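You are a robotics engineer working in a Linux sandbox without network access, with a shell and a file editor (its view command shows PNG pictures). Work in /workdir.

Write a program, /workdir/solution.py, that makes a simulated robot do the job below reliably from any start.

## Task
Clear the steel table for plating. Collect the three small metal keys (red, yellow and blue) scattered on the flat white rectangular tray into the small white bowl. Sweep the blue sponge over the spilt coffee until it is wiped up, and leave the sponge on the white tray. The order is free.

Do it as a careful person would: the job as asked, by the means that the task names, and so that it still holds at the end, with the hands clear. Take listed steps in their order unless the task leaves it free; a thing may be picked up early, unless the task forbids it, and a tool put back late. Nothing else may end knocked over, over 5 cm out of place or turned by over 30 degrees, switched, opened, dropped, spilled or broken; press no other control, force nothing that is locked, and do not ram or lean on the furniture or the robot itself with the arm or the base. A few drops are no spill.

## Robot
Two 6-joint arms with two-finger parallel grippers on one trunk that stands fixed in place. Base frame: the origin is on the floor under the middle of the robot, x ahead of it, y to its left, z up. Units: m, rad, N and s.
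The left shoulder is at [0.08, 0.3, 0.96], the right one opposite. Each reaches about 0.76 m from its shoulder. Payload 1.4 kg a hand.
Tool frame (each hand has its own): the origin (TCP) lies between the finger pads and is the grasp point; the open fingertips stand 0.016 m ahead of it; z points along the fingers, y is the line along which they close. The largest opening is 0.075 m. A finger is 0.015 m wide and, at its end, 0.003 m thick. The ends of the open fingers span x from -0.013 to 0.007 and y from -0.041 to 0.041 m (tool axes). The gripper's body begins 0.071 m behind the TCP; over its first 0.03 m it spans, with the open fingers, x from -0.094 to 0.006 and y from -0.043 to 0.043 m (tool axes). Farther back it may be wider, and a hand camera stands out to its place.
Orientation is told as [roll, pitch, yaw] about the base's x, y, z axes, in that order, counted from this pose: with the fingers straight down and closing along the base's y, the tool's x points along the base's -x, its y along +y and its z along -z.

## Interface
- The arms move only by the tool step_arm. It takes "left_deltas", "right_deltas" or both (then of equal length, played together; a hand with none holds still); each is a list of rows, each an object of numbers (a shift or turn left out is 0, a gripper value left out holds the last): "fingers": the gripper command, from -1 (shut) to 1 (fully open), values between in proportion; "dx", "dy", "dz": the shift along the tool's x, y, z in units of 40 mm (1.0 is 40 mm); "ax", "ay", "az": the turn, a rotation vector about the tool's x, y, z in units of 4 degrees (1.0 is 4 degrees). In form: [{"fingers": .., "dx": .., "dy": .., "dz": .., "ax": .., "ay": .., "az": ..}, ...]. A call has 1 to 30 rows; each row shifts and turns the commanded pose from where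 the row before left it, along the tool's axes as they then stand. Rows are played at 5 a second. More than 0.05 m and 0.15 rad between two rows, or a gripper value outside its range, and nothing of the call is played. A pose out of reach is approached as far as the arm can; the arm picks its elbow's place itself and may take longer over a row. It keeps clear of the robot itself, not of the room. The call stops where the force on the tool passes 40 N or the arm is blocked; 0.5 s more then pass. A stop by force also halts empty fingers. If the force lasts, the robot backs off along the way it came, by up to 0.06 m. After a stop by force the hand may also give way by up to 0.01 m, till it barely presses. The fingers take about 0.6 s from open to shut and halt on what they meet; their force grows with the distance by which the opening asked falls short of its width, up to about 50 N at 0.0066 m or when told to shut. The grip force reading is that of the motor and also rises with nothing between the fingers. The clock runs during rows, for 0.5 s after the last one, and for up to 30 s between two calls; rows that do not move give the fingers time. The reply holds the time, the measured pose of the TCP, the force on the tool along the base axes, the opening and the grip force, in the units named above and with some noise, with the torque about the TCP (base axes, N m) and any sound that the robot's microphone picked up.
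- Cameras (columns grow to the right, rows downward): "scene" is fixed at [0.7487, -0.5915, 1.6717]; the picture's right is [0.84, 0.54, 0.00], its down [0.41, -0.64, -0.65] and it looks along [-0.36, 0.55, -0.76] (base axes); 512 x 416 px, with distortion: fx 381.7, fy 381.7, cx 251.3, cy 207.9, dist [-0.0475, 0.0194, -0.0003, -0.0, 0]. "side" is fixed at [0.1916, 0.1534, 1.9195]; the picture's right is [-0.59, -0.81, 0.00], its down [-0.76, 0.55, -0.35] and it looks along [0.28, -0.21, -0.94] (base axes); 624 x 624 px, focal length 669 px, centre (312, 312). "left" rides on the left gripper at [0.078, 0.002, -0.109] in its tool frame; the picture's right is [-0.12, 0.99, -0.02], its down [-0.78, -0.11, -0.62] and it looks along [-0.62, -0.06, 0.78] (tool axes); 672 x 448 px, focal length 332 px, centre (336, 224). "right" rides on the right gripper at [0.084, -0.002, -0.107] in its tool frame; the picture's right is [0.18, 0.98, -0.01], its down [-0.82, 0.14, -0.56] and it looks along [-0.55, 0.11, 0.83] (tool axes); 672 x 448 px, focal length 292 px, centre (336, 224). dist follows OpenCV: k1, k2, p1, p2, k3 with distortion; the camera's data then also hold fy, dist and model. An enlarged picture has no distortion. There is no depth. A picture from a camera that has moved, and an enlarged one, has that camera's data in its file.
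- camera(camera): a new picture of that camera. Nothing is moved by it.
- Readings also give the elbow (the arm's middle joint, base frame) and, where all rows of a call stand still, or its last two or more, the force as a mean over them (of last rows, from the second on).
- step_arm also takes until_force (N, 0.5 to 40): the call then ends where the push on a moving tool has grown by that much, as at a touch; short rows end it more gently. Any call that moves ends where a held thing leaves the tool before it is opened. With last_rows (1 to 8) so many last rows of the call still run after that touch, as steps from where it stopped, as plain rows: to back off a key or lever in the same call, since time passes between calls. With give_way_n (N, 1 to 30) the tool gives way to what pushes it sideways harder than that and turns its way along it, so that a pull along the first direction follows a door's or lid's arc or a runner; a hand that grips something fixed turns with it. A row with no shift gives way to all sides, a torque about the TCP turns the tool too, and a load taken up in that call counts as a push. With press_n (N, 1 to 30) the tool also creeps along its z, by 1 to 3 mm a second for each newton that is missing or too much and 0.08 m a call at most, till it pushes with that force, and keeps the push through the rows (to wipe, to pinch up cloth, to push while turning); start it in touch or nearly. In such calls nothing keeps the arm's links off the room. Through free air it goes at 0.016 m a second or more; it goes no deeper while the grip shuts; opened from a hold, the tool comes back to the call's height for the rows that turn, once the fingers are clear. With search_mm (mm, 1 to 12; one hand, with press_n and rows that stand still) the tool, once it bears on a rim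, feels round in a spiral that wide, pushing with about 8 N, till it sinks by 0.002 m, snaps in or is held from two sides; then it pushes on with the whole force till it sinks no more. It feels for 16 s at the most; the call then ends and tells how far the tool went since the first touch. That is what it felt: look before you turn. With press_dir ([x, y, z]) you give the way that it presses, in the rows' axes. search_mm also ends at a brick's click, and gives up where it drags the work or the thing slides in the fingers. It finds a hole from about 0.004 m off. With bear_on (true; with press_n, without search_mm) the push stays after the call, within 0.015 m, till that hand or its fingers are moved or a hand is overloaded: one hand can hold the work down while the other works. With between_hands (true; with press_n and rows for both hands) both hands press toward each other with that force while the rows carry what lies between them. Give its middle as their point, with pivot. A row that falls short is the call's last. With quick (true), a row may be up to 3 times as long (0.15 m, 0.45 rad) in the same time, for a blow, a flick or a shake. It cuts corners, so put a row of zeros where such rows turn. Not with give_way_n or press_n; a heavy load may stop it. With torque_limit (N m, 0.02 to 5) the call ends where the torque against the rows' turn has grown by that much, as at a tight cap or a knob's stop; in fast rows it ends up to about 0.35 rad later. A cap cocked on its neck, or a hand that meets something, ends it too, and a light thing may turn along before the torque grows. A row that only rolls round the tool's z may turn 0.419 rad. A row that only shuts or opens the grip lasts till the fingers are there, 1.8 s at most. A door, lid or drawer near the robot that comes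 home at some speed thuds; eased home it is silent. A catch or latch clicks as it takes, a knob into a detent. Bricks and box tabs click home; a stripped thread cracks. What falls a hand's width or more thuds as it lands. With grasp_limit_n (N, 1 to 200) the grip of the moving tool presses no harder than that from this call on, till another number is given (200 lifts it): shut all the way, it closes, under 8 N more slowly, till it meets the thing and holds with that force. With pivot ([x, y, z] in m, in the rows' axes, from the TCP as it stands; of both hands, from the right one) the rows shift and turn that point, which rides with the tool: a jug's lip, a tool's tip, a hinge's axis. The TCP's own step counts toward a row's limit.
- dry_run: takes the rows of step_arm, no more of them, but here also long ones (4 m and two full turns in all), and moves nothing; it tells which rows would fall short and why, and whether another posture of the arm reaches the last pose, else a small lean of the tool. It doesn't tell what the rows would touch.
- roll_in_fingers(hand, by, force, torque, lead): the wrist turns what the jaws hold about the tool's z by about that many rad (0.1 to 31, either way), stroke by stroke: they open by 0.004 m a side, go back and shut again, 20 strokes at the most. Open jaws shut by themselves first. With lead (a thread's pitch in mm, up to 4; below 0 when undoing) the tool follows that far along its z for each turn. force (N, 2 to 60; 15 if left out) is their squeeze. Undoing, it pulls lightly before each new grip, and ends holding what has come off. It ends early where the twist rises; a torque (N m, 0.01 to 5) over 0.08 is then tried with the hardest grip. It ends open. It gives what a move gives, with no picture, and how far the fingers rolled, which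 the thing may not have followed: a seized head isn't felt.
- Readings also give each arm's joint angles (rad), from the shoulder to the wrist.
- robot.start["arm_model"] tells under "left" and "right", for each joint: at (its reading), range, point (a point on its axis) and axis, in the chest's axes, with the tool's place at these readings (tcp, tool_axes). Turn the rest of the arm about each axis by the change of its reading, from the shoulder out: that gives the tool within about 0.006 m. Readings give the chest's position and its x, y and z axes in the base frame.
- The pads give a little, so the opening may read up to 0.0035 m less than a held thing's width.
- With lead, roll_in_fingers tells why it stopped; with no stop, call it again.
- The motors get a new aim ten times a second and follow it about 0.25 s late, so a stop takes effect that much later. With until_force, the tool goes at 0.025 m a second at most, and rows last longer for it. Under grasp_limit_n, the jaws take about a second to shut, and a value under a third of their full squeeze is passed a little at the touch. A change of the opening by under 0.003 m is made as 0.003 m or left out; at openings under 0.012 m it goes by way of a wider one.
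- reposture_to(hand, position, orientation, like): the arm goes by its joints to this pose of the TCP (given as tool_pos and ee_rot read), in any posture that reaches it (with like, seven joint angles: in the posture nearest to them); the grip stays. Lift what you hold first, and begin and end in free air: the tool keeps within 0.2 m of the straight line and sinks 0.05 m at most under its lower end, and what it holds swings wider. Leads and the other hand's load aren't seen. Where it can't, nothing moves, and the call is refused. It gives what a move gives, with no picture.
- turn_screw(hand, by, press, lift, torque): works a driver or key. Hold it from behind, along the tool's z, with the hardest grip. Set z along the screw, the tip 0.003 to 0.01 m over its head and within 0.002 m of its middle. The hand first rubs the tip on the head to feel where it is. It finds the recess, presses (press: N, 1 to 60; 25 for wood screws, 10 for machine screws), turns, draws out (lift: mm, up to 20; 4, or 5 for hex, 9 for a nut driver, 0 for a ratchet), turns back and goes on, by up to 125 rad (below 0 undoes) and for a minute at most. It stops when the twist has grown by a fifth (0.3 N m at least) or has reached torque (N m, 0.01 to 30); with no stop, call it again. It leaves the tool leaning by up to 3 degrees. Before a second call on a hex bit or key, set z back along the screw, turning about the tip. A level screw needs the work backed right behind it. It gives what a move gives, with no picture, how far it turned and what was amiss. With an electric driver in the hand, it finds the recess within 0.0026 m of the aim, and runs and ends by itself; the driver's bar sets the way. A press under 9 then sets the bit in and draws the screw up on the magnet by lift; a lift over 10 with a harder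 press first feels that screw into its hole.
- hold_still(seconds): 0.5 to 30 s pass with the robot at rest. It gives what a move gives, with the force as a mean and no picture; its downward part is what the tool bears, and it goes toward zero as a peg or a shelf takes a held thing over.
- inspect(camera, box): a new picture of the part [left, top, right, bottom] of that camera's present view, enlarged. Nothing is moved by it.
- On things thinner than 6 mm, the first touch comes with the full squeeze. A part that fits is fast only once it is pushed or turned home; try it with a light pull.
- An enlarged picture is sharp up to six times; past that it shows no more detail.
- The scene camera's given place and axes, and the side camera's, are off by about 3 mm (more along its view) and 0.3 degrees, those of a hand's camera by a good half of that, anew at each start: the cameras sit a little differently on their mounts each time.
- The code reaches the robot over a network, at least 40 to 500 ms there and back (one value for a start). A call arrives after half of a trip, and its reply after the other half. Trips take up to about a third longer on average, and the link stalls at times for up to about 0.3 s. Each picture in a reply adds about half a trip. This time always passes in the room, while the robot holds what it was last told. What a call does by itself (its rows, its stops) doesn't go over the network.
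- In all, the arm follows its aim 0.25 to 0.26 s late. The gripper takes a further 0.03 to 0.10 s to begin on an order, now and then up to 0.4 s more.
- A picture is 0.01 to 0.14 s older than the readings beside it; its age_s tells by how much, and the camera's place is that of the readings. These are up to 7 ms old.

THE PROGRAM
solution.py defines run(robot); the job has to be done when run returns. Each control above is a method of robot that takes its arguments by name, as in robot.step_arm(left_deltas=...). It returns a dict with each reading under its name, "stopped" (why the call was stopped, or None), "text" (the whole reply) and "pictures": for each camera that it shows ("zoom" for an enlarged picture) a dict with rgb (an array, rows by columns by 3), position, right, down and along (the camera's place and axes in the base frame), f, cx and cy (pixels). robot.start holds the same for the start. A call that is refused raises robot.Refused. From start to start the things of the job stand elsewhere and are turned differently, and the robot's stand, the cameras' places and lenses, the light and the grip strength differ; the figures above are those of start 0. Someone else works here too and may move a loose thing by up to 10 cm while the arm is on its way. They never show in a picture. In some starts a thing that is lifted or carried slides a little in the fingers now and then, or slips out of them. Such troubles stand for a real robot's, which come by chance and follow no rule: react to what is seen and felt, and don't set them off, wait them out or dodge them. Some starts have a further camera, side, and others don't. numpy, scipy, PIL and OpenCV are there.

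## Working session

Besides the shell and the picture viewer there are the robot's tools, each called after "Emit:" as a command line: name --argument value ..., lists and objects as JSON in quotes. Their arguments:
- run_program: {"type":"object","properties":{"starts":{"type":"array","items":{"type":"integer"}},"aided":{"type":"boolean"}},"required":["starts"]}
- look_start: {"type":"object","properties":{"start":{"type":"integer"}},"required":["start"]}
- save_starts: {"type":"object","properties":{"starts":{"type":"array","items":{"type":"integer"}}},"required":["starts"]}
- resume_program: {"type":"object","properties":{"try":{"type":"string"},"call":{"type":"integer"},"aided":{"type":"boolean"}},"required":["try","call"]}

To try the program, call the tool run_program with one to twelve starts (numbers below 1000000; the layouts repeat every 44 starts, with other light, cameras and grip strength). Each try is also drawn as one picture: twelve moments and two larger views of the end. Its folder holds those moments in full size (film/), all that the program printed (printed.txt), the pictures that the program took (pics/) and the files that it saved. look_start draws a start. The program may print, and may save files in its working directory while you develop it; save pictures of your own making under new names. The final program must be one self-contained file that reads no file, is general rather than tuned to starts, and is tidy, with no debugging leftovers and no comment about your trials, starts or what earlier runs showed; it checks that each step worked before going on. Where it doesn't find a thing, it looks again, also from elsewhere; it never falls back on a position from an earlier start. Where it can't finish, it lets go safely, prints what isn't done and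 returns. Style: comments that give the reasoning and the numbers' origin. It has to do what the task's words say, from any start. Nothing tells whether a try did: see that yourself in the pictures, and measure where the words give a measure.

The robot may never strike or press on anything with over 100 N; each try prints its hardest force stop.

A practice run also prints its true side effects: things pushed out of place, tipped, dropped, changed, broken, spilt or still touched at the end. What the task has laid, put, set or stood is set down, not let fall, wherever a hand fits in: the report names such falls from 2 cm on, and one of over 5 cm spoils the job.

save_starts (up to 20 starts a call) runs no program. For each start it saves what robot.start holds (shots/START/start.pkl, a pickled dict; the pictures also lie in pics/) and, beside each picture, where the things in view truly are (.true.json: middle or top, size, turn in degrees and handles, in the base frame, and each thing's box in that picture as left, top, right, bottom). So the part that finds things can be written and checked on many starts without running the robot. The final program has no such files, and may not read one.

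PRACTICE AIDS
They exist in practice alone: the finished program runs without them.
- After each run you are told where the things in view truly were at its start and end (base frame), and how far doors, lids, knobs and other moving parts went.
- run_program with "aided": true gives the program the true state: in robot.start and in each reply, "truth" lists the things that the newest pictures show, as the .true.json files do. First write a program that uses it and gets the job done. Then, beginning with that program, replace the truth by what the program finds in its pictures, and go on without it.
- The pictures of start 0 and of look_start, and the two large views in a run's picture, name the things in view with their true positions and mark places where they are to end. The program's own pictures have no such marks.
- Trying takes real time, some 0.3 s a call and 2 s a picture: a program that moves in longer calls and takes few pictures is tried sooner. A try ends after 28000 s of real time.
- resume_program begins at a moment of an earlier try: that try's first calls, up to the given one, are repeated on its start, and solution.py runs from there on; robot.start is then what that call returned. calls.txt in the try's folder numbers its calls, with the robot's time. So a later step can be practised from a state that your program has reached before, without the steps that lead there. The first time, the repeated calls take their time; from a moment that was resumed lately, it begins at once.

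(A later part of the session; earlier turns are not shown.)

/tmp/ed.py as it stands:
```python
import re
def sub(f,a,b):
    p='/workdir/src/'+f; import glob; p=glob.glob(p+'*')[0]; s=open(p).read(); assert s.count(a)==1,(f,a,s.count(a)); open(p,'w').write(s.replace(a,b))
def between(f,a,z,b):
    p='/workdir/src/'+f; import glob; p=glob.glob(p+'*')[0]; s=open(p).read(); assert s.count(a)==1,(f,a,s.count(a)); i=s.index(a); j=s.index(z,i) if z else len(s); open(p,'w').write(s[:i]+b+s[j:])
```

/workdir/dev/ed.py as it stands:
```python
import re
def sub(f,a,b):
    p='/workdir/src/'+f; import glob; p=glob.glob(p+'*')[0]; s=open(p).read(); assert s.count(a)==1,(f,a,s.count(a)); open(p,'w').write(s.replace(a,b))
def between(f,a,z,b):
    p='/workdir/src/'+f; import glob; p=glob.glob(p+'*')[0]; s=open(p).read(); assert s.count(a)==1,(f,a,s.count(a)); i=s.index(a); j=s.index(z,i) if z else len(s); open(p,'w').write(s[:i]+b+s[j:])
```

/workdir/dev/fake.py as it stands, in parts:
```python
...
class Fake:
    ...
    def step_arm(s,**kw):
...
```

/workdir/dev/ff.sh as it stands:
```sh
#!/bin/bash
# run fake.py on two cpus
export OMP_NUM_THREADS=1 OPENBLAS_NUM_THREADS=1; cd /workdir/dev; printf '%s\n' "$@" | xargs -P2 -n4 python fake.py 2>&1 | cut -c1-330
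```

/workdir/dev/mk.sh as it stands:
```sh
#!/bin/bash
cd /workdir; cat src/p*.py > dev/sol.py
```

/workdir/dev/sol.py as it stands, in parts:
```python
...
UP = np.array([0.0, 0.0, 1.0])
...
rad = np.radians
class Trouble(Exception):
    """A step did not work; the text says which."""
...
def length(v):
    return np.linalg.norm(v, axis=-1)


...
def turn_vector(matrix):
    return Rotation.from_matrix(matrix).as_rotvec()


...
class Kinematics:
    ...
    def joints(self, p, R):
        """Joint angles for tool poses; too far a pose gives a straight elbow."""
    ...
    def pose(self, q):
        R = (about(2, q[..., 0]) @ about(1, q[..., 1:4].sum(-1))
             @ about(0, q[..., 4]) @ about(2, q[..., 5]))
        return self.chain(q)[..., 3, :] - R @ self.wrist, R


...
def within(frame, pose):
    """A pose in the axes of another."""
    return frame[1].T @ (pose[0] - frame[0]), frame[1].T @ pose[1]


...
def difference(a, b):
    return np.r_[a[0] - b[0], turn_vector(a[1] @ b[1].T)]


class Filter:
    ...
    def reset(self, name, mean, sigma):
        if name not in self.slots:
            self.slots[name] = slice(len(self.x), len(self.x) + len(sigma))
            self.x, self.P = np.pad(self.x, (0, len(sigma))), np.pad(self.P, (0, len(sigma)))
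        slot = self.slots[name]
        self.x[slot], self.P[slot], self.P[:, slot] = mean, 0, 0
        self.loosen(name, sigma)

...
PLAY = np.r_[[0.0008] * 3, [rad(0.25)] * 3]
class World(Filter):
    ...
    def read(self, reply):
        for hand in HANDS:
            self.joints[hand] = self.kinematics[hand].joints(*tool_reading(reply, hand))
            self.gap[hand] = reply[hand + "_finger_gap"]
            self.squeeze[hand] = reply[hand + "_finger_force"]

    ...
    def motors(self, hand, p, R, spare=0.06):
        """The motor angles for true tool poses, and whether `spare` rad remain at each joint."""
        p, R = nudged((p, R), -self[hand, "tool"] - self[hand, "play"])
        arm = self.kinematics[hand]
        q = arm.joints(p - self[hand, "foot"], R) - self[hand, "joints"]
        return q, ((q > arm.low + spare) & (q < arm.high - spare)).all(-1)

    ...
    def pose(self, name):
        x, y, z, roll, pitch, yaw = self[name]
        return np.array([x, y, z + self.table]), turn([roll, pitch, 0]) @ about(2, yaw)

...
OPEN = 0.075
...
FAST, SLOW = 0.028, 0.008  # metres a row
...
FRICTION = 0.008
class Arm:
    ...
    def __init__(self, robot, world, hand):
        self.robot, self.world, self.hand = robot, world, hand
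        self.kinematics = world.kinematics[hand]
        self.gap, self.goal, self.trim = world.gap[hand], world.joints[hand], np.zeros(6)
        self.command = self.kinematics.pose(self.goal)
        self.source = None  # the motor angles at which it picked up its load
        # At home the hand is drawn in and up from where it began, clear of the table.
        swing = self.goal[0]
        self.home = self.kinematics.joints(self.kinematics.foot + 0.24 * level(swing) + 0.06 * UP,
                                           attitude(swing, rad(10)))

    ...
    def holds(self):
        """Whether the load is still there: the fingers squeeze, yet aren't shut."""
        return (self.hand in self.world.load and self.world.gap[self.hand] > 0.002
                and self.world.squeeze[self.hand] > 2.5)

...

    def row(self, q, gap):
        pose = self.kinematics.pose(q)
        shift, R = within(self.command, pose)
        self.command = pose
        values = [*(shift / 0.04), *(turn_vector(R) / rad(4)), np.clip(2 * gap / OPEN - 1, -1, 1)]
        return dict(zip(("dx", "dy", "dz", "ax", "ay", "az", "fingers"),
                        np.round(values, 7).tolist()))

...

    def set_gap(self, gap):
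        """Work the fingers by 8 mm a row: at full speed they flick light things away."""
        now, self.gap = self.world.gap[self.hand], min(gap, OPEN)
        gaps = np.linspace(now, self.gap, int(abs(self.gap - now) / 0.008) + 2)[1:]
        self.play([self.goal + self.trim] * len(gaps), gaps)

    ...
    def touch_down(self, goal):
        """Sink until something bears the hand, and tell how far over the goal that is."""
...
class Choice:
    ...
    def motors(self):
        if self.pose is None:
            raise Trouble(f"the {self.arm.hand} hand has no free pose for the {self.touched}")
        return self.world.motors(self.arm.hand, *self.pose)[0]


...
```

```bash
cd /workdir; cat src/p5_eyes.py src/p6_plan.py
```

```text
# ------------------------------------------------------------------- looking

class Eyes:
    """Takes pictures and hands what they show to the world."""

    def __init__(self, robot, world, arms):
        self.robot, self.world, self.arms = robot, world, arms

    def take(self, camera):
        data = self.robot.camera(camera=camera)["pictures"][camera]
        picture = Picture(camera, data, self.world.white[camera])
        if camera in HANDS and camera not in self.world.load:
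            self.world.see_fingers(picture)
        return self.world.aim(picture)

    def enlarged(self, centre, radius, cameras=None):
        """The ball round a place, from each fixed camera in turn that sees much of it."""
        for camera in cameras or self.world.fixed:
            whole = self.world.aim(self.world.cameras[camera])
            if whole.shows(centre + 0.45 * radius * level(np.arange(12) * np.pi / 6)).mean() < 0.3:
                continue
            size = np.array(whole.clear.shape[::-1])
            pixel, scale = whole.project(centre)
            half = size * np.clip(radius * scale / size.min(), 1 / 12, 0.49)
            pixel = np.clip(pixel, half, size - half)
            reply = self.robot.inspect(camera=camera,
                                       box=[int(v) for v in (*(pixel - half), *(pixel + half))])
            yield self.world.aim(Picture(camera, reply["pictures"]["zoom"],
                                         self.world.white[camera]))

    def overviews(self):
        """Whole pictures from ever new places: the arms at home, then each swung inward."""
        for arm in self.arms.values():
            arm.go_home()
        yield from map(self.take, self.world.fixed + list(HANDS))
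        for arm, inward in zip(self.arms.values(), (-1, 1)):
            arm.travel(np.r_[inward * rad(35), arm.home[1:]])
            yield from map(self.take, self.world.fixed + [arm.hand])
            arm.go_home()

    def look(self, hand, *names):
        """Which of these things the hand's camera shows now."""
        picture = self.take(hand)
        return [name for name in names if self.world.see(picture, name)]

    def check(self, name):
        """Whether a fixed camera shows a thing at or near its last place."""
        pictures = self.enlarged(self.world.place(name), SHAPES[name].radius + 0.08)
        return any(self.world.see(picture, name) for picture in pictures)

    def hunt(self, name, centre, radius):
        """Find a thing whose place is not known: the likeliest places, each enlarged."""
        world, shape = self.world, SHAPES[name]
        world.standing.discard(name)
        world.shapes[name] = shape
        for picture in self.overviews():
            found = [hit for way in (shape, ON_EDGE.get(name)) if way
                     for hit in search(picture, way, world.floor(centre), radius, 2, 0.05)]
            for score, p, yaw in sorted(found, key=lambda hit: -hit[0]):
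                if score < 0.27:
                    break
                world.put(name, p, yaw)
                closer = ([picture] if picture.camera in HANDS else
                          self.enlarged(p, shape.radius + 0.04, [picture.camera]))
                if any(world.see(view, name, 0.04) for view in closer):
                    return True
        return False

    def in_bowl(self, key, picture):
        """Whether a patch of the key's colour shows within the bowl's rim."""
        rim = self.world.place("bowl") + UP * SHAPES["bowl"].height
        view = TopView(picture, rim, 0.07, 0.001)
        colour = ((view.of(picture.tint(*KEY_TINTS[key])) > 0.7) & view.clear
                  & (self.world.beyond("bowl", view.points) < -0.003))
        # Brass is yellow too, so a yellow patch has to be wider than a blade's 11 mm.
        radius = 6.5 if key == "yellow key" else 3
        radius *= (picture.p[2] - rim[2]) / (picture.p[2] - rim[2] + 0.035)
        return cv2.erode(colour.astype(np.uint8), disc(max(round(radius), 2))).any()


# ------------------------------------------------------------------ planning

# The middle of the pads at the height of a key, in tool axes.
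PAD = np.array([-0.001, 0, 0.013])
# Ways to take a key, each also mirrored: a cost, the middle of the grip, the closing
# line's angle to the blade in degrees, and the width that the open fingers must clear.
# Across the head is best. Askew, corner to corner, lengthwise or by the blade serve
# where the rim or a neighbour is near, or the stretched arm can't turn its hand.
KEY_GRIPS = [(0.0, (0, 0), 90, 0.028), (0.2, (0.01, 0), 90, 0.028), (0.3, (-0.01, 0), 90, 0.028),
             (0.3, (0, 0), 78, 0.032), (0.7, (0, 0), 66, 0.038), (1.4, (0, 0), 56, 0.045),
             (1.8, (0, 0), 32, 0.052), (2.0, (0.038, 0), 90, 0.013), (2.6, (0, 0.006), 18, 0.051),
             (2.8, (0.04, 0), 70, 0.02), (3.0, (0.052, 0), 90, 0.013),
             (3.8, (0.04, 0.003), 90, 0.013), (4.0, (0, 0.012), 0, 0.045)]
KEY_GRIPS = [(cost, np.array([x, side * y, 0]), side * rad(angle), width)
             for cost, (x, y), angle, width in KEY_GRIPS
             for side in ((1, -1) if y or angle != 90 else (1,))]
# The room that is needed and the room that is ample: the fingertips land within 2 mm
# of their aim, the bulk of the hand within 6 mm.
TIP_ROOM, BULK_ROOM = (0.002, 0.007), (0.006, 0.025)


def toll(room, needed, ample):
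    return np.where(room < needed, np.inf, 4 * ramp(room, ample, needed)**2)


class Choice:
    """The cheapest of the tool poses offered to it that the arm reaches without a bump."""

    def __init__(self, arm, touched):
        self.arm, self.world, self.touched = arm, arm.world, touched
        self.cost, self.pose, self.gap, self.label = np.inf, None, None, None

    def offer(self, p, R, cost, gap, load=None, label=None, further=lambda some: 0):
        """`load` holds points, in tool axes, that must keep clear like the fingertips.

        The poses are examined from the cheapest on, and only while they can still win;
        `further` gives more costs for those with the given indices.
        """
        q, reached = self.world.motors(self.arm.hand, p, R)
        # A wrist near its middle and an elbow not stretched leave room to correct.
        cost = (cost + 0.3 * q[:, 4]**2 + 0.25 * q[:, 5]**2 + ramp(q[:, 2], 0.5, 0.25)
                + self.lowness(p, R, gap))
        order = np.flatnonzero(reached)[np.argsort(cost[reached])][:4000]
        for first in range(0, len(order), 40):
            some = order[first:first + 40]
            if cost[some[0]] >= self.cost:
                break
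            total = cost[some] + self.crowding(p[some], R[some], gap, load) + further(some)
            if total.min() < self.cost:
                best = some[total.argmin()]
                self.cost, self.pose = total.min(), (p[best], R[best])
                self.gap, self.label = gap, label
        return self

    def lowness(self, p, R, gap):
        """The cost of the hand's body or camera coming near the table."""
        corners = np.vstack(self.world.hand_parts(self.arm.hand, gap)[4:])
        height = p[:, 2] + (R[:, 2] @ corners.T).min(1) - self.world.table
        return toll(height, *BULK_ROOM) + ramp(height, CROSSING, 0)

    def crowding(self, p, R, gap, load=None):
        """The cost of the hand or its load coming near other things."""
        parts = self.world.hand_parts(self.arm.hand, gap)
        fine = [filled(part, 0.007) for part in parts[:2]] + ([] if load is None else [load])
        fine += [filled(part, 0.014) for part in parts[2:4]]
        bulk = [filled(part, 0.025) for part in parts[4:]]
        return sum(toll(self.world.clearance(placed(np.vstack(points), p, R), self.touched), *room)
                   for points, room in ((fine, TIP_ROOM), (bulk, BULK_ROOM)))

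    def motors(self):
        if self.pose is None:
            raise Trouble(f"the {self.arm.hand} hand has no free pose for the {self.touched}")
        return self.world.motors(self.arm.hand, *self.pose)[0]


def standing_on(spots, hands):
    """The places of the TCP at which the pads are over these spots and the tips touch them."""
    lowest = placed(finger(1, 0, [0]) - PAD, np.zeros(3), hands)[..., 2:].min(-2)
    return spots - hands @ PAD - UP * lowest


def key_grasp(arm, key, tilt, failures):
    """The best grasp of a key, with the fingertips on the floor that it lies on."""
    choice = Choice(arm, key)
    p, R = arm.world.pose(key)
    for index, (cost, middle, angle, width) in enumerate(KEY_GRIPS):
        side, tilts = combinations([-1, 1], rad(np.arange(5, 53, 2.5)))
        hands = attitude(heading_of(R[:, 0]) + angle + side * np.pi / 2, tilts)
        places = standing_on(arm.world.floor(p + R @ middle), hands)
        cost = cost + 1.5 * failures.count((key, index)) + ((tilts - tilt) / rad(25))**2
        if middle[0] > HEAD[0] / 2:
            # The fingers' lower edge, 34 degrees off their axis, shouldn't rest on the head.
            over_head = (middle[0] - HEAD[0] / 2) / np.tan(tilts + rad(34))
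            cost += 5 * ((hands[..., 2] @ R[:, 0] > 0) & (over_head < HEAD[2]))
        for margin, risk in ((0.007, 0.0), (0.004, 1.0)):
            # Nothing else may stand where the fingertips close.
            swept = np.vstack([filled(finger(side, width + margin * k, [0, 1]), 0.007)
                               for side in (-1, 1) for k in (-1, 0.5)])
            choice.offer(places, hands, cost + risk, width + 2 * margin, swept, (key, index))
    return choice


def taking_cost(arm, key, spots, yaws):
    """Roughly what key_grasp would cost with the key at each of these places; 12 at most."""
    choice, costs = Choice(arm, key), []
    out, tilts = arm.radial(spots)[1], rad(np.arange(20, 48, 2.5))
    for cost, middle, angle, width in KEY_GRIPS:
        if not middle.any():
            heading = out + wrap(yaws + angle + np.pi / 2 - out, np.pi)
            hands = attitude(heading[:, None], tilts)
            # 5 mm of reach are kept in hand, as the key won't come to lie just there.
            places = standing_on((spots + 0.005 * level(out))[:, None], hands)
            reached = arm.world.motors(arm.hand, places, hands)[1]
            hands = attitude(heading, tilts[reached.argmax(1)])
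            grasps = standing_on(spots, hands), hands, width + 0.014
            cost += choice.lowness(*grasps) + choice.crowding(*grasps)
            costs.append(np.where(reached.any(1), cost, np.inf))
    return np.minimum(np.min(costs, 0), 12)


def remoteness(arm, spots):
    """The cost of a place's distance: from 0.55 m on, the hand can turn less and less."""
    return 22 * ramp(arm.radial(spots)[0], 0.55, 0.75)**2


def key_rake(arm, key):
    """The shut fingertips just behind a key's head; the label is the shift that rakes it in.

    Rolled so that its camera clears the table, the hand reaches 6 cm farther than to grasp.
    """
    world, choice = arm.world, Choice(arm, key)
    p, R = world.floor(world.place(key)), world.upright(key)[1]
    out, outline = arm.radial(p)[1], placed(world.shapes[key].points, p, R)
    tips = np.vstack([filled(finger(side, 0, [0, 1]), 0.004) for side in (-1, 1)])
    behind, heading, tilt, roll = combinations(np.arange(0.012, 0.043, 0.003), rad([-15, 0, 15]),
                                               rad(np.r_[10:35:8, 38:63:3]), rad([-85, 0, 85]))
    hands = attitude(out + heading, tilt) @ about(2, roll)
    for askew in rad([0, -20, 20, -40, 40, -60, 60, -90, 90, -135, 135, 180]):
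        shifts = -np.outer(np.arange(0.01, 0.101, 0.01), level(out + askew))
        room = world.clearance(outline + shifts[:, None], key)
        costs = (length(shifts) / 0.025 + toll(room, 0.001, 0.02) + remoteness(arm, p + shifts)
                 + taking_cost(arm, key, p + shifts, world[key][5]))
        # The key may have to come clear of a neighbour first, but it can't pass through one.
        costs[np.cumsum((room < 0.001) & (length(shifts) > HEAD[1])) > 0] = np.inf
        if 0.3 * costs.min() >= choice.cost:
            continue
        shift = shifts[costs.argmin()]
        # It is enough that the sloping fingers hook over the upper half of the head's edge.
        spots = p + 0.004 * UP + np.outer(behind, level(out + askew))
        places = standing_on(spots, hands)
        apart = world.shapes[key].distance((placed(tips, places, hands) - p) @ R).min(1)
        fits = (apart > 0) & (apart < 0.005) & world.motors(arm.hand, places + shift, hands)[1]
        # Fingers that begin beyond the rim would rake in the tray as well.
        fits &= world.beyond("tray", spots) * world.beyond("tray", p + shift) > 0
        cost = 0.3 * costs.min() + abs(askew) + (tilt / rad(40))**2 + 2 * ramp(apart, 0.003, 0)
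        choice.offer(places, hands, np.where(fits, cost, np.inf), 0.0, label=shift,
                     further=lambda some: choice.crowding(places[some] + shift, hands[some], 0.0))
    return choice


def sponge_grasp(arm, tilt):
    """Across the sponge's width, with the fingertips 10 mm over its underside."""
    p, R = arm.world.pose("sponge")
    side, tilts, back = combinations([0, np.pi], rad(np.arange(15, 51, 2.5)), [0, 0.012, 0.024])
    heading = heading_of(R[:, 0]) + side
    hands = attitude(heading, tilts)
    places = p + UP * 0.015 - level(heading) * back[:, None] - hands @ PAD * UP
    # A grip 4 mm behind the middle carries the sponge as far as a degree more of tilt.
    cost = ((tilts + rad(back / 0.004) - tilt) / rad(6))**2 + (back / 0.016)**2
    return Choice(arm, "sponge").offer(places, hands, cost, OPEN)


def bowl_release(arm, key, grip, gap, pile):
    """The key as low, central and level in the bowl as reach and room allow."""
    bowl = arm.world.place("bowl")
    out = arm.radial(bowl)[1]
    heading, tilt, lean, short, rise = combinations(
        rad(np.arange(-60, 61, 20)), rad(np.r_[5:55:5, 55:71:3]), rad(np.arange(-60, 61, 15)),
        np.arange(-0.016, 0.033, 0.008), [0, 0.005, 0.01, 0.016, 0.022, 0.028])
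    hands = attitude(out + heading, tilt, lean)
    # A level key fits from 22 mm up, and each key in the bowl adds its thickness. From
    # 55 mm, the most that is allowed, its middle sinks by 45 mm to the bowl's floor.
    height = np.minimum(0.028 + 0.007 * pile + rise, 0.055)
    middle = grip[0] + grip[1] @ KEY_MIDDLE
    places = bowl + UP * height[:, None] - level(out) * short[:, None] - hands @ middle
    slant = np.arccos(np.clip((hands @ grip[1])[:, 2, 2], -1, 1))
    cost = (rise / 0.003 + 5 * ramp(height, 0.045, 0.055) + (short / 0.014)**2
            + (slant / rad(22))**2)
    # The key's ends may just touch the bowl, so it counts as a tenth smaller.
    load = placed(KEY_MIDDLE + 0.9 * (arm.world.shapes[key].points - KEY_MIDDLE), *grip)
    return Choice(arm, key).offer(places, hands, cost, gap, load)


def tray_release(arm, name, grip, gap, taker=None):
    """A thing flat on the tray: near its middle, or where the arm `taker` gets at it well."""
    world, shape = arm.world, arm.world.shapes[name]
    x, y, yaw, pitch = combinations(np.arange(-0.07, 0.071, 0.01), np.arange(-0.1, 0.101, 0.01),
                                    rad(np.arange(0, 360, 15)), rad([0, 8]))
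    spots = placed(np.stack([x, y, 0 * x + TRAY_FLOOR], 1), *world.pose("tray"))
    hands = about(2, yaw) @ grip[1].T @ about(1, -pitch)
    corners = np.vstack([c + r * np.sign(c - c.mean(0)) for c, r in shape.parts])
    outline = placed(corners, spots, hands @ grip[1])
    spots[:, 2] += spots[:, 2] - outline[..., 2].min(1)
    room = -world.beyond("tray", outline).max(1)
    cost = toll(room, 0.008, 0.03) + pitch / rad(4)
    cost += remoteness(taker, spots) if taker else np.hypot(x, y) / 0.05
    return Choice(arm, name).offer(
        spots - hands @ grip[0], hands, cost, gap, placed(shape.points, *grip),
        further=lambda some: taking_cost(taker, name, spots[some], yaw[some]) if taker else 0)
```

```bash
cd /workdir; cat src/p7_job.py
```

```text
# ------------------------------------------------------------------- the job

SPONGE_GAP = 0.04  # squeezes the sponge with 7 to 10 N
RAKING = 16  # a key that would cost more than this to carry is raked nearer first


class Job:
    """Keys first, so that the tray is free for the sponge afterwards."""

    def __init__(self, robot):
        self.troubles = (Trouble, robot.Refused)
        self.world = World(robot.start)
        self.arms = {hand: Arm(robot, self.world, hand) for hand in HANDS}
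        self.eyes = Eyes(robot, self.world, self.arms)
        self.collected, self.given_up = set(), set()
        self.passed_on, self.raked = [], []  # keys, once for each time
        self.failures = []  # pairs of a key and the grip that failed on it
        self.early_views, self.stain, self.coffee = [], None, None
        self.wiped = self.sponge_left = False

    def use(self, arm):
        """One arm works at a time; the other waits at home."""
        for other in self.arms.values():
            if other is not arm:
                other.go_home()
        return arm

    def attempt(self, step):
        try:
            step()
        except self.troubles as trouble:
            print(f"Setback: {trouble}.")
            self.clear_hands()

    def persist(self, step, done, tries):
        for _ in range(tries):
            if not done():
                self.attempt(step)
        return done()

    def clear_hands(self):
        """Set down what a hand still holds, open it and take it home."""
        for arm in sorted(self.arms.values(), key=lambda arm: arm.goal is arm.home):
            for step in (self.set_on_tray, self.put_back, self.withdraw, self.withdraw):
                try:
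                    if arm.holds() or step == self.withdraw:
                        step(arm)
                except self.troubles as trouble:
                    print(f"While clearing the hands: {trouble}.")

    def withdraw(self, arm):
        if self.world.load.pop(arm.hand, None):
            arm.set_gap(self.world.gap[arm.hand] + 0.03)
        arm.go_home()

    # -- finding

    def survey(self):
        world, eyes = self.world, self.eyes
        middle = np.array([0.35, 0, world.table])  # of what the arms reach
        if "tray" not in world.standing:
            # The tray is faint in a whole picture, so a key leads to it.
            key = next((key for key in KEYS[::-1] if eyes.hunt(key, middle, 0.7)), None)
            if not (key and eyes.hunt("tray", world.place(key), 0.15)
                    or eyes.hunt("tray", middle, 0.6)):
                raise Trouble("the tray isn't to be seen")
            world.standing.discard(key)
        tray = world.place("tray")
        for picture in eyes.enlarged(tray, 0.16):
            for key in KEYS:
                if key not in world.standing:
                    world.put(key, tray, 0)
                world.see(picture, key, 0.16)
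        if "bowl" not in world.standing:
            eyes.hunt("bowl", tray, 0.45)
        if "sponge" in world.standing or eyes.hunt("sponge", middle, 0.75):
            # The coffee is pictured now, before anything can come to cover it.
            self.early_views = list(eyes.enlarged(world.place("sponge"), 0.2))

    def need(self, name):
        """Make sure of a thing's place, hunting for it if it has gone from there."""
        if name in self.world.standing and self.eyes.check(name):
            return
        if not self.eyes.hunt(name, self.world.place("tray"), 0.55):
            raise Trouble(f"the {name} isn't to be seen")

    def locate_keys(self, keys):
        """Find out for each key whether it is in the bowl, lies elsewhere, or is lost."""
        world, eyes = self.world, self.eyes
        self.use(None)
        self.need("bowl")
        pictures = list(eyes.enlarged(world.place("bowl"), 0.1))
        # A key is on the tray or has fallen on its way to the bowl.
        middle = (2 * world.place("tray") + world.place("bowl")) / 3
        for key in keys:
            seen, before = any(eyes.in_bowl(key, view) for view in pictures), key in self.collected
            if not (seen and before) and eyes.hunt(key, middle, 0.35):
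                inside = world.beyond("bowl", world.place(key)) < -0.02
            elif seen or before:
                inside = True  # it is nowhere else, and the later keys may cover it
            else:
                arm = self.nearest(world.place("bowl"))
                arm.travel(arm.view_of(world.place("bowl")))
                inside = eyes.in_bowl(key, eyes.take(arm.hand))
            self.collected.discard(key)
            if inside:
                self.collected.add(key)
                world.standing.discard(key)
            elif key not in world.standing:
                self.given_up.add(key)

    def nearest(self, p):
        return min(self.arms.values(), key=lambda arm: arm.radial(p)[0])

    # -- picking up and setting down

    def approach(self, arm, name, plan, hover):
        """Bring the hand to `hover` over its grasp of a thing, by its own camera.

        The thing may be moved at any time, so the last picture is taken from just
        above it and has to agree with the plan. Gives the plan and the grasp's angles.
        """
        world = self.world

        def look():
            near = [other for other in (*KEYS, "tray", "bowl") if other in world.standing - {name}
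                    and length(world.place(other) - world.place(name)) < 0.2]
            picture = self.eyes.take(arm.hand)
            seen = [world.see(picture, thing) for thing in (name, *near)][0]
            # From low down, a finger or a rim may hide too much of the outline for a match.
            if not (seen or self.eyes.check(name)) and world.gone(picture, name):
                world.standing.discard(name)
                raise Trouble(f"the {name} is not where it was")

        arm.gap = max(arm.gap, 0.04)  # shut fingers hide what lies ahead
        arm.travel(arm.view_of(world.place(name)))
        # Without this a thing moved meanwhile would be taken for an error of the arm.
        self.eyes.check(name)
        look()
        for _ in range(4):
            choice = plan()
            goal, grasp = choice.motors(), within(world.upright(name), choice.pose)
            arm.gap = max(choice.gap, 0.02)
            arm.travel(arm.raised(goal, hover))
            look()
            aim = carried(world.upright(name), grasp)
            goal, reached = world.motors(arm.hand, *aim, spare=0.0)
            shift, twist = length(difference(aim, choice.pose).reshape(2, 3))
            if reached and shift < 0.012 and twist < rad(10):
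                arm.gap = choice.gap
                arm.go(arm.raised(goal, hover - 0.004), pace=SLOW, rest=0)
                arm.settle()
                return choice, goal
        raise Trouble(f"the hand doesn't get over the {name}")

    def grip(self, arm, name, *gaps):
        """Shut the fingers to each gap in turn, until they hold the thing."""
        world = self.world
        world.load[arm.hand] = name, within(arm.pose(), world.upright(name))
        world.standing.discard(name)
        arm.source = world.joints[arm.hand]
        for gap in gaps:
            arm.set_gap(gap)
            if arm.holds():
                return
        raise Trouble(f"the fingers missed the {name}")

    def check_load(self, arm):
        if not arm.holds():
            raise Trouble(f"the {self.world.load[arm.hand][0]} has slipped out")

    def release_gap(self, arm):
        return OPEN if arm.has_sponge() else self.world.gap[arm.hand] + 0.012

    def let_go(self, arm):
        self.check_load(arm)
        arm.ease()
        arm.set_gap(self.release_gap(arm))
        name, grip = self.world.load.pop(arm.hand)
        p, R = carried(arm.pose(), grip)
        self.world.put(name, p, heading_of(R[:, 0]))
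        arm.lift()

    def carry_over(self, arm, target, plan):
        """Carry the load over its place in the bowl or on the tray, until that stays put."""
        for _ in range(5):
            before = self.world.place(target)
            arm.travel(arm.above(plan().motors()))
            self.check_load(arm)
            if not (self.eyes.look(arm.hand, target) or self.eyes.check(target)):
                arm.go_home()
                self.need(target)
                arm.travel(arm.above(plan().motors()))
            if length(self.world.place(target) - before) < 0.012:
                return plan().motors()
        raise Trouble(f"the {target} keeps moving")

    def set_on_tray(self, arm, taker=None):
        name, grip = self.world.load[arm.hand]
        plan = functools.partial(tray_release, arm, name, grip, self.release_gap(arm), taker)
        self.set_down(arm, self.carry_over(arm, "tray", plan))

    def put_back(self, arm):
        self.set_down(arm, arm.source)

    def set_down(self, arm, goal):
        name = self.world.load[arm.hand][0]
        arm.travel(arm.raised(goal, 0.015))
        arm.touch_down(goal)
        self.let_go(arm)
        if not self.eyes.look(arm.hand, name):
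            self.eyes.check(name)

    # -- keys

    def keys_left(self):
        return [key for key in KEYS if key not in self.collected | self.given_up]

    def tries_at(self, key):
        return sum(name == key for name, _ in self.failures)

    def move_a_key(self):
        unknown = [key for key in self.keys_left() if key not in self.world.standing]
        if unknown or "bowl" not in self.world.standing:
            self.locate_keys(unknown)
        pairs = list(itertools.product(self.arms.values(), self.keys_left()))
        options = [option for arm, key in pairs for option in self.ways_to_carry(arm, key)]
        if all(cost > RAKING for cost, _ in options):
            options += [(RAKING + key_rake(arm, key).cost + 3 * self.raked.count(key),
                         functools.partial(self.rake_key, arm, key)) for arm, key in pairs]
        cost, action = min(options, key=lambda option: option[0], default=(np.inf, None))
        if cost == np.inf:
            self.given_up.update(self.keys_left())
        else:
            action()

    def ways_to_carry(self, arm, key):
        """Pairs of a cost and an action: into the bowl, or to the arm that is nearer to it."""
        bowl, pile = self.world.place("bowl"), len(self.collected)
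        for last in {arm.hand, self.nearest(bowl).hand}:
            taker = None if last == arm.hand else self.arms[last]
            # The key is to stay about level, so the grasp has the tilt that its goal calls for.
            tilt = rad(42) if taker else np.clip(arm.tilt_for(bowl), *rad([20, 40]))
            plan = functools.partial(key_grasp, arm, key, tilt, self.failures)
            grasp = plan()
            if grasp.pose:
                grip = within(grasp.pose, self.world.upright(key))
                cost = 0.4 * bowl_release(self.arms[last], key, grip, grasp.gap, pile).cost
                if taker:
                    cost = (min(cost, 8) + 2 + 12 * self.passed_on.count(key)
                            + tray_release(arm, key, grip, grasp.gap, taker).cost)
                yield (grasp.cost + cost + 3 * self.tries_at(key),
                       functools.partial(self.carry_key, arm, key, plan, taker))

    def carry_key(self, arm, key, plan, taker):
        choice, goal = self.approach(self.use(arm), key, plan, 0.022)
        self.failures.append(choice.label)
        self.pick_key(arm, key, choice, goal)
        if taker:
            self.passed_on.append(key)
            self.set_on_tray(arm, taker)
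        else:
            self.put_in_bowl(arm, key)
        self.failures.pop()

    def pick_key(self, arm, key, choice, goal):
        world = self.world
        # A rim or a key's head would stop the fingers 7 mm or more over the floor. If that
        # isn't the first trouble with this key, it may be lying on top of that very thing.
        if arm.touch_down(goal) > (0.0055 if self.tries_at(key) == 1 else 0.012):
            raise Trouble(f"a finger came down on something beside the {key}")
        arm.ease()
        self.grip(arm, key, 0.0)
        _, middle, angle, width = KEY_GRIPS[choice.label[1]]
        if world.gap[arm.hand] < 0.5 * min(width, world.shapes[key].width) - 0.004:
            arm.set_gap(choice.gap)
            raise Trouble(f"the fingers hold something too thin for the {key}")
        if world.gap[arm.hand] < HEAD[0] + 0.003:
            # Unless it is held corner to corner, the key has turned square to the fingers.
            p, R = world.load[arm.hand][1]
            across = world.gap[arm.hand] < HEAD[:2].mean()
            square = R @ about(2, wrap(angle - across * np.pi / 2, np.pi))
            world.load[arm.hand] = key, (p + (R - square) @ middle, square)
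        arm.go(arm.raised(arm.goal, 0.025), pace=SLOW, rest=0)
        self.check_load(arm)

    def put_in_bowl(self, arm, key):
        world, eyes = self.world, self.eyes
        plan = functools.partial(bowl_release, arm, *world.load[arm.hand], self.release_gap(arm),
                                 len(self.collected))
        goal = self.carry_over(arm, "bowl", plan)
        arm.go(arm.above(goal), rest=0)
        arm.lower(goal, 1.5 * SLOW)
        arm.settle(0.006, 0.004, tries=1)
        self.let_go(arm)
        near = eyes.take(arm.hand)
        world.see(near, "bowl")
        pictures = itertools.chain([near], eyes.enlarged(world.place("bowl"), 0.1))
        if any(eyes.in_bowl(key, world.aim(picture)) for picture in pictures):
            self.collected.add(key)

    def rake_key(self, arm, key):
        world = self.world
        self.raked.append(key)
        choice, goal = self.approach(self.use(arm), key, lambda: key_rake(arm, key), 0.022)
        p, R = arm.pose(goal)
        # The fingers have 6 mm to go to the key. A light push keeps them on the floor.
        line = np.linspace(p, p + choice.label + (0.006 + FRICTION) * unit(choice.label), 6)
        arm.touch_down(goal)
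        arm.go(*world.motors(arm.hand, line - 1.5 * FRICTION * UP, R)[0], pace=SLOW)
        self.failures = [failure for failure in self.failures if failure[0] != key]
        arm.ease()
        arm.lift()
        arm.go_home()
        self.eyes.check("tray")
        if not self.eyes.check(key):
            world.standing.discard(key)

    # -- coffee

    def find_coffee(self, arm):
        """The largest brown patch near the sponge that the hand's camera confirms."""
        world = self.world

        def candidates(picture, centre, radius):
            if picture.camera not in HANDS:
                picture.p, picture.R = world.camera_pose(picture.camera)
            found = [stain for stain in stains(picture, np.r_[centre[:2], world.table], radius)
                     if all(world.beyond(name, stain.mean(0)) > 0
                            for name in world.standing & {"tray", "bowl"})]
            return sorted(found, key=len, reverse=True)

        arm.travel(arm.view_of(world.place("sponge")))
        self.eyes.check("sponge")
        near = self.eyes.take(arm.hand)
        world.see(near, "sponge")
        for picture in itertools.chain(self.early_views, [near], self.eyes.overviews()):
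            for stain in candidates(picture, world.place("sponge"), 0.35)[:2]:
                self.use(arm).travel(arm.view_of(stain.mean(0)))
                for again in candidates(self.eyes.take(arm.hand), stain.mean(0), 0.09):
                    if length(again.mean(0) - stain.mean(0)) < 0.035:
                        return np.vstack([stain, again])
                if length(stain.mean(0) - world.place("sponge")) < 0.1:
                    return stain  # the sponge has been laid on it
        raise Trouble("the coffee isn't to be seen")

    def sponge_plan(self, arm):
        """The sponge stays flat, so its grasp has the tilt for the farthest place it goes to."""
        places = [(self.world.place("tray"), -0.03)]
        if not self.wiped:
            places.append((self.coffee.mean(0), 0.03))
        tilt = max(arm.tilt_for(p + farther * level(arm.radial(p)[1]) + 0.03 * UP)
                   for p, farther in places)
        return sponge_grasp(arm, np.clip(tilt + rad(3), *rad([25, 60])))

    def pick_sponge(self, arm):
        goal = self.approach(arm, "sponge", functools.partial(self.sponge_plan, arm), 0.038)[1]
        arm.lower(goal, SLOW)
        arm.settle(0.004, 0.003, tries=1)
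        if arm.lag()[2] > 0.008:
            raise Trouble("a finger came down on the sponge")
        self.grip(arm, "sponge", SPONGE_GAP, SPONGE_GAP / 2)  # on its side it is half as wide
        arm.lift()

    def scrub(self, arm):
        """Sweep the sponge over the coffee in ovals, pressing with a few newtons."""
        world, grip = self.world, self.world.load[arm.hand][1]
        centre = np.r_[(self.coffee.min(0) + self.coffee.max(0))[:2] / 2, world.table]
        axes = about(2, arm.radial(centre)[1])
        hand = about(2, -heading_of(grip[1].T[:, 2])) @ axes @ grip[1].T
        # Each point of the sweep is moved to the nearest one in reach and clear of the tray.
        x, y = combinations(*[np.arange(-0.06, 0.061, 0.004)] * 2)
        spots = placed(np.stack([x, y, 0 * x], 1), centre, axes)
        outline = placed(world.shapes["sponge"].points, spots, hand @ grip[1])
        pressed = spots - UP * (FRICTION + 0.006) - hand @ grip[0]
        q, free = world.motors(arm.hand, pressed, hand, 0.03)
        free &= world.clearance(outline, "sponge") > 0.003
        if not free.any():
            raise Trouble("the coffee is out of reach")
        angle = np.arange(0, 2.51, 1 / 14) * 2 * np.pi
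        size = np.minimum(angle / np.pi, 1)
        # Each sweep takes up most of what is left, so several leave no film.
        for way in (1, -1, 1, -1, 1):
            path = [q[free][np.hypot(x[free] - 0.03 * u, y[free] - 0.04 * v).argmin()]
                    for u, v in zip(size * np.cos(angle), way * size * np.sin(angle))]
            arm.travel(arm.raised(path[0], 0.03))
            self.check_load(arm)
            arm.go(path[0], pace=SLOW, rest=0)
            arm.go(*path, pace=0.025, rest=0)
        arm.lift()
        self.check_load(arm)

    def coffee_left(self, arm):
        """What is still seen of the coffee; two cameras must agree, as one may see a reflection."""
        centre = self.stain.mean(0)
        pictures = list(self.eyes.enlarged(centre, 0.1))
        arm.travel(arm.view_of(centre))
        left = [traces(picture, self.stain) for picture in (*pictures, self.eyes.take(arm.hand))]
        left = sorted((points for points in left if points is not None), key=len)
        if not left:
            raise Trouble("the wiped place isn't to be seen")
        return left[-2:][0]

    def wipe(self):
        world = self.world
        self.use(None)
        self.need("sponge")
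        self.need("tray")
        if self.stain is None:
            self.stain = self.coffee = self.find_coffee(self.nearest(world.place("sponge")))
        arm = self.nearest(self.stain.mean(0))
        if self.wiped:
            arm = min(self.arms.values(), key=lambda arm: self.sponge_plan(arm).cost)
        self.sponge_left = False
        self.pick_sponge(self.use(arm))
        if not self.wiped:
            self.scrub(arm)
        self.set_on_tray(arm)
        self.check_sponge()
        if not self.wiped:
            self.coffee = self.coffee_left(arm)
            self.wiped = not len(self.coffee)

    def check_sponge(self):
        self.use(None)
        self.need("sponge")
        self.eyes.check("tray")
        outline = placed(self.world.shapes["sponge"].points, *self.world.pose("sponge"))
        self.sponge_left = self.world.beyond("tray", outline).max() < 0

    # -- the whole

    def review(self):
        """With the hands clear: is everything still as it was left?"""
        self.given_up.clear()
        self.locate_keys(KEYS)
        self.check_sponge()

    def undone(self):
        return ([f"the {key} is not in the bowl" for key in KEYS if key not in self.collected]
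                + ["the coffee is not wiped up"] * (not self.wiped)
                + ["the sponge is not on the tray"] * (not self.sponge_left))

    def do(self):
        for _ in range(2):
            if self.undone() and self.persist(self.survey, lambda: "tray" in self.world.standing, 2):
                self.persist(self.move_a_key, lambda: not self.keys_left(), 14)
                self.persist(self.wipe, lambda: self.wiped and self.sponge_left, 4)
                self.attempt(self.review)
        self.clear_hands()
        print("Not done: " + "; ".join(self.undone()) + "." if self.undone() else "Done.")


def run(robot):
    Job(robot).do()
```

```bash
cd /workdir/dev; cat fake.py; ./mk.sh; export OMP_NUM_THREADS=1; (python fake.py 102016 2>&1 | tail -25 | cut -c1-250) & (python fake.py 100022 2>&1 | tail -25| cut -c1-250); wait
```

```text
# offline dry run with ideal arm and truth instead of pictures: checks the planners on all saved layouts
from t1 import *
import sol, traceback
class Fake:
    class Refused(Exception): pass
    def __init__(s,st):
        s.start=st; s.P={h:tool_reading(st,h) for h in HANDS}; s.g={h:.075 for h in HANDS}; s.rows=0; s.calls=0
    def step_arm(s,**kw):
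        (k,rows),=kw.items(); h=k[:-7]; assert 1<=len(rows)<=30; s.rows+=len(rows); s.calls+=1
        for r in rows:
            d=np.array([r['dx'],r['dy'],r['dz']])*.04; a=rad(4)*np.array([r['ax'],r['ay'],r['az']]); assert length(d)<.05 and length(a)<.15,(d,a)
            s.P[h]=carried(s.P[h],(d,turn(a))); s.g[h]=(r['fingers']+1)/2*.075
        o={'stopped':None}
        for h in HANDS:
            p,R=s.P[h]; w=s.job.world; ld=w.load.get(h)
            pts=np.vstack(w.hand_parts(h,.03)[:2]+([placed(SHAPES[ld[0]].points,*ld[1])] if ld else []))
            if p[0]>.33 or p[1]>.4: p=p+UP*max(0,w.floor(p)[2]-placed(pts,p,R)[:,2].min())
            o[h+'_tool_pos']=p; o[h+'_ee_rot']=Rotation.from_matrix(R@about(1,np.pi)).as_euler('xyz')
            wd=0 if not ld else .04 if ld[0]=='sponge' else s.width
            o[h+'_finger_gap']=max(s.g[h],wd); o[h+'_finger_force']=10*(s.g[h]<=wd+1e-4)
        return o
for s0 in (list(map(int,sys.argv[1:])) or starts()):
    s=s0%1000; st,T=load(s); F=Fake(st); J=F.job=Job(F); w=J.world; t0=time.process_time(); o=[]
    w.reset('table',true(T,'tray')[0][2],[.001])
    for n in ['tray']+list(NAMES): w.put(n,*true(T,n)); w.standing.add(n)
    def look(h,*n): w.standing.update(n); return list(n)
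    J.eyes.look=look; J.eyes.hunt=lambda n,*a:bool(look(0,n)); J.eyes.check=lambda n:True; J.eyes.in_bowl=lambda k,p:w.beyond('bowl',w.place(k))<0; w.see=lambda *a:True; w.gone=lambda *a:False; w.aim=lambda p:p; J.eyes.take=lambda c:None; J.eyes.enlarged=lambda *a:[None]
    p,R=w.pose('sponge'); J.stain=J.coffee=placed(np.array([[.09,-.05,0],[.15,.02,0]]),p,R); J.coffee_left=lambda a:[]
    ap=J.approach
    def approach(arm,n,*a):
        c,g=ap(arm,n,*a)
        if isinstance(c.label,np.ndarray): w[n][:2]+=c.label[:2]; o.append('%s%s RAKE %.0f c%.1f|'%(arm.hand[0].upper(),n[0],length(c.label)*1e3,c.cost)); return c,g
        o.append('%s%s g%s c%.1f t%.0f'%(arm.hand[0].upper(),n[0],c.label[1] if c.label else '',c.cost,np.degrees(np.arccos(-c.pose[1][2,2]))))
        if c.label: wd=KEY_GRIPS[c.label[1]][3]; F.width=.01 if wd<.025 else .028 if abs(KEY_GRIPS[c.label[1]][2])>.9 else wd
        return c,g
    J.approach=approach; lg=J.let_go
    def let_go(arm):
        n,g=w.load[arm.hand]; p,R=carried(arm.pose(),g); d=p+R@KEY_MIDDLE-w.place('bowl')
        o.append('>B %.0f,%.0f,s%.0f|'%(length(d[:2])*1e3,d[2]*1e3,np.degrees(np.arccos(min(1,R[2,2])))) if length(d)<.1 else '>T %.0f|'%(-1e3*w.beyond('tray',placed(SHAPES[n].points,p,R)).max())); lg(arm)
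    J.let_go=let_go; sol.print=lambda *a:o.append(' '.join(a)) if a[0]!='Done.' else 0
    for a in J.arms.values(): a.go_home()
    if s0>=1000:
        rng=np.random.default_rng(s0); n=KEYS[rng.integers(3)]
        for _ in range(200):
            d=level(rng.uniform(0,7))*rng.uniform(.05,.1); pts=placed(SHAPES[n].points,*w.pose(n))+d
            if w.clearance(pts[None],n)[0]>0.001 and w.beyond('tray',pts).max()<0: w[n][:2]+=d[:2]; break
    if s0>=100000:
        import pickle; x=[x for x in pickle.load(open('/tmp/m1.pkl','rb'))+pickle.load(open('/tmp/m2.pkl','rb')) if x[0]==s and np.isinf(x[3])][s0//1000-100]; w.put(n,*true(T,n)); w[x[1]][:]=x[2]
    J.do(); print(s0,*o,'%.0fs+%.0f'%(F.rows*.2+F.calls*.8,time.process_time()-t0))
100022 Rb g4 c1.2 t40 >B 0,28,s0| Ry g6 c1.5 t33 >B 0,35,s8| Lr RAKE 100 c8.6| Lr g12 c4.4 t38 >T 32| Rr g0 c0.5 t30 >B 8,42,s0| Ls g c0.4 t30 >T 35| 243s+13
    ~~~~~~~~~~~~^^^^^^^^^^^^^^^^^^^^^^^^^^^^^^^^^^^^^^^^^^^^^^^^^^^
  File "/workdir/dev/sol.py", line 1368, in persist
    self.attempt(step)
    ~~~~~~~~~~~~^^^^^^
  File "/workdir/dev/sol.py", line 1360, in attempt
    step()
    ~~~~^^
  File "/workdir/dev/sol.py", line 1565, in move_a_key
    action()
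    ~~~~~~^^
  File "/workdir/dev/sol.py", line 1643, in rake_key
    arm.lift()
    ~~~~~~~~^^
  File "/workdir/dev/sol.py", line 1008, in lift
    self.go(*self.between(self.goal, top), top, pace=2 * SLOW)
    ~~~~~~~^^^^^^^^^^^^^^^^^^^^^^^^^^^^^^^^^^^^^^^^^^^^^^^^^^^
  File "/workdir/dev/sol.py", line 940, in go
    self.play(path, [self.gap] * len(path))
    ~~~~~~~~~^^^^^^^^^^^^^^^^^^^^^^^^^^^^^^
  File "/workdir/dev/sol.py", line 915, in play
    reply = self.robot.step_arm(**{self.hand + "_deltas": rows})
  File "/workdir/dev/fake.py", line 11, in step_arm
    d=np.array([r['dx'],r['dy'],r['dz']])*.04; a=rad(4)*np.array([r['ax'],r['ay'],r['az']]); assert length(d)<.05 and length(a)<.15,(d,a)
                                                                                                    ^^^^^^^^^^^^^^^^^^^^^^^^^^^^^^^
AssertionError: (array([-0.0,  0.0, -0.0]), array([ 0.0, -0.0, -0.0]))
```

```bash
cd /workdir/dev; sed -i 's/assert length(d)<.05 and length(a)<.15,(d,a)/assert length(d)<.05 and length(a)<.15,(d*1e3,a*1e3,rows.index(r),len(rows))/' fake.py; export OMP_NUM_THREADS=1; python fake.py 102016 2>&1 | tail -1 | cut -c1-250
```

```text
AssertionError: (array([ -8.9,  30.3, -47.2]), array([40.2, -2.8, -9.4]), 0, 8)
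```

```bash
cd /workdir/dev; cp -r ../src /tmp/src_v4; cat > /tmp/x.py <<'EOF'
from ed import *
sub('p4','''        self.command = self.kinematics.pose(self.goal)
''','''        self.sent = self.goal  # the motor angles of the last row played
''')
between('p4','    def row(self, q, gap):','    def set_gap(','''    def row(self, start, end, gap):
        shift, R = within(self.kinematics.pose(start), self.kinematics.pose(end))
        values = [*(shift / 0.04), *(turn_vector(R) / rad(4)), np.clip(2 * gap / OPEN - 1, -1, 1)]
        return dict(zip(("dx", "dy", "dz", "ax", "ay", "az", "fingers"),
                        np.round(values, 7).tolist()))

    def play(self, path, gaps):
        """One row for each set of motor angles; any stop but a false alarm is a Trouble."""
        path = np.clip(path, self.kinematics.low, self.kinematics.high)
        self.world.reset((self.hand, "play"), 0.8 * self.world[self.hand, "play"], PLAY)
        done = 0
        while done < len(path):
            part = path[done:done + 30]
            rows = list(map(self.row, [self.sent, *part], part, gaps[done:]))
            reply = self.robot.step_arm(**{self.hand + "_deltas": rows})
            self.world.read(reply)
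            why = reply["stopped"] or "".join(name for name in reply if "out of reach" in name)
            if not why:
                done, self.sent = done + len(part), part[-1]
                continue
            # After a stop the robot takes the measured pose as the commanded one.
            self.sent = self.world.joints[self.hand]
            if "left the tool" not in why or not self.holds():
                self.goal, self.trim = self.sent, np.zeros(6)
                raise Trouble(f"the {self.hand} arm {why}")
            # A sponge that gives in the grip is taken for lost.
            done += max(length(part - self.sent).argmin(), 1)

    def go(self, *goals, pace=FAST, rest=1):
        """Move through sets of motor angles, then `rest` rows for the arm to catch up."""
        path, self.goal = [self.sent], goals[-1]
        for aim in goals + self.trim:
            way = length(difference(self.pose(aim), self.pose(path[-1])).reshape(2, 3))
            # A turn counts by how far it swings the wrist, 0.25 m from the TCP.
            count = int(max(way[0], 0.25 * way[1], 0.2 * np.abs(aim - path[-1]).max()) / pace)
            path += list(np.linspace(path[-1], aim, count + 2)[1:])
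        path = path[1:] + path[-1:] * rest
        self.play(path, [self.gap] * len(path))

''')
sub('p6','rad(np.r_[10:35:8, 38:63:3])','rad(np.r_[10, 18, 26:63:3])')
sub('p7','''        arm.touch_down(goal)
        arm.go(*world.motors(arm.hand, line - 1.5 * FRICTION * UP, R)[0], pace=SLOW)
''','''        path, reached = world.motors(arm.hand, line - 1.5 * FRICTION * UP, R, spare=0.0)
        arm.touch_down(goal)
        arm.go(arm.goal, *path[reached], pace=SLOW)
''')
EOF
PYTHONPATH=. python /tmp/x.py; ./mk.sh; grep -n "command" ../src/*.py trace.py harness.py exp_*.py | cut -c1-160; ./ff.sh 0 26 27 100001 100012 100016 102016 100022 100027
```

```text
../src/p4_motion.py:73:            # After a stop the robot takes the measured pose as the commanded one.
0 Ry g0 c0.7 t18 >B 0,28,s7| Rb g0 c0.8 t18 >B 0,35,s3| Rr g13 c3.1 t18 >B 0,42,s3| Ls g c0.4 t33 >T 35| 181s+20
26 Rb g1 c1.5 t45 >B 8,44,s16| Ry g5 c2.8 t45 >B 8,45,s19| Lr g2 c1.4 t43 >T 22| Rr g6 c1.5 t40 >B 8,52,s15| Ls g c1.7 t45 >T 22| 215s+14
27 Rr g13 c4.7 t45 >B 0,44,s0| Lb g0 c0.7 t38 >T 17| Rb g19 c5.6 t43 >B 8,35,s15| Ly RAKE 70 c4.8| Ry g9 c4.1 t45 >B 8,42,s5| Ls g c0.4 t35 >T 26| 242s+39
100001 Ry g1 c2.1 t30 >B 8,44,s25| Rr g13 c3.6 t43 >B 8,51,s12| Rb RAKE 80 c4.1| Rb g3 c1.3 t40 >B 0,47,s10| Ls g c1.8 t43 >T 18| 216s+16
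100012 Ry g0 c0.7 t18 >B 0,28,s8| Rb g5 c1.6 t35 >B 0,35,s0| Rr RAKE 40 c8.3| Rr g9 c2.4 t30 >B 0,42,s5| Ls g c0.6 t40 >T 33| 204s+16
100016 Ry g10 c2.7 t38 >B 8,38,s17| Rr g15 c5.9 t45 >B 8,40,s5| Rb RAKE 100 c10.9| Rb g9 c2.4 t38 >B 8,42,s17| Ls g c1.0 t43 >T 24| 204s+15
102016 Ry g10 c2.7 t38 >B 8,38,s17| Rr g15 c5.9 t45 >B 8,40,s5| Rb RAKE 10 c16.3| Rb RAKE 10 c17.0| Rb RAKE 20 c22.4| Rb RAKE 10 c16.4| Rb RAKE 10 c17.1| Rb RAKE 20 c22.5| Rb RAKE 10 c16.5| Lb RAKE 10 c18.9| Rb RAKE 20 c22.5| Rb RAKE 10 c16.4| Lb RAKE 10 c18.9| Rb RAKE 20 c22.5| Ls g c1.0 t43 >T 24| Rb RAKE 20 c22.4| Rb RAKE 10 
100022 Rb g4 c1.2 t40 >B 0,28,s0| Ry g6 c1.5 t33 >B 0,35,s8| Lr RAKE 100 c8.6| Lr g12 c4.4 t38 >T 32| Rr g0 c0.5 t30 >B 8,42,s0| Ls g c0.4 t30 >T 35| 243s+13
100027 Rr g13 c4.7 t45 >B 0,44,s0| Lb g0 c0.7 t38 >T 17| Rb g19 c5.6 t43 >B 8,35,s15| Ly RAKE 10 c15.3| Ls g c0.4 t35 >T 26| Not done: the yellow key is not in the bowl. 211s+30
```

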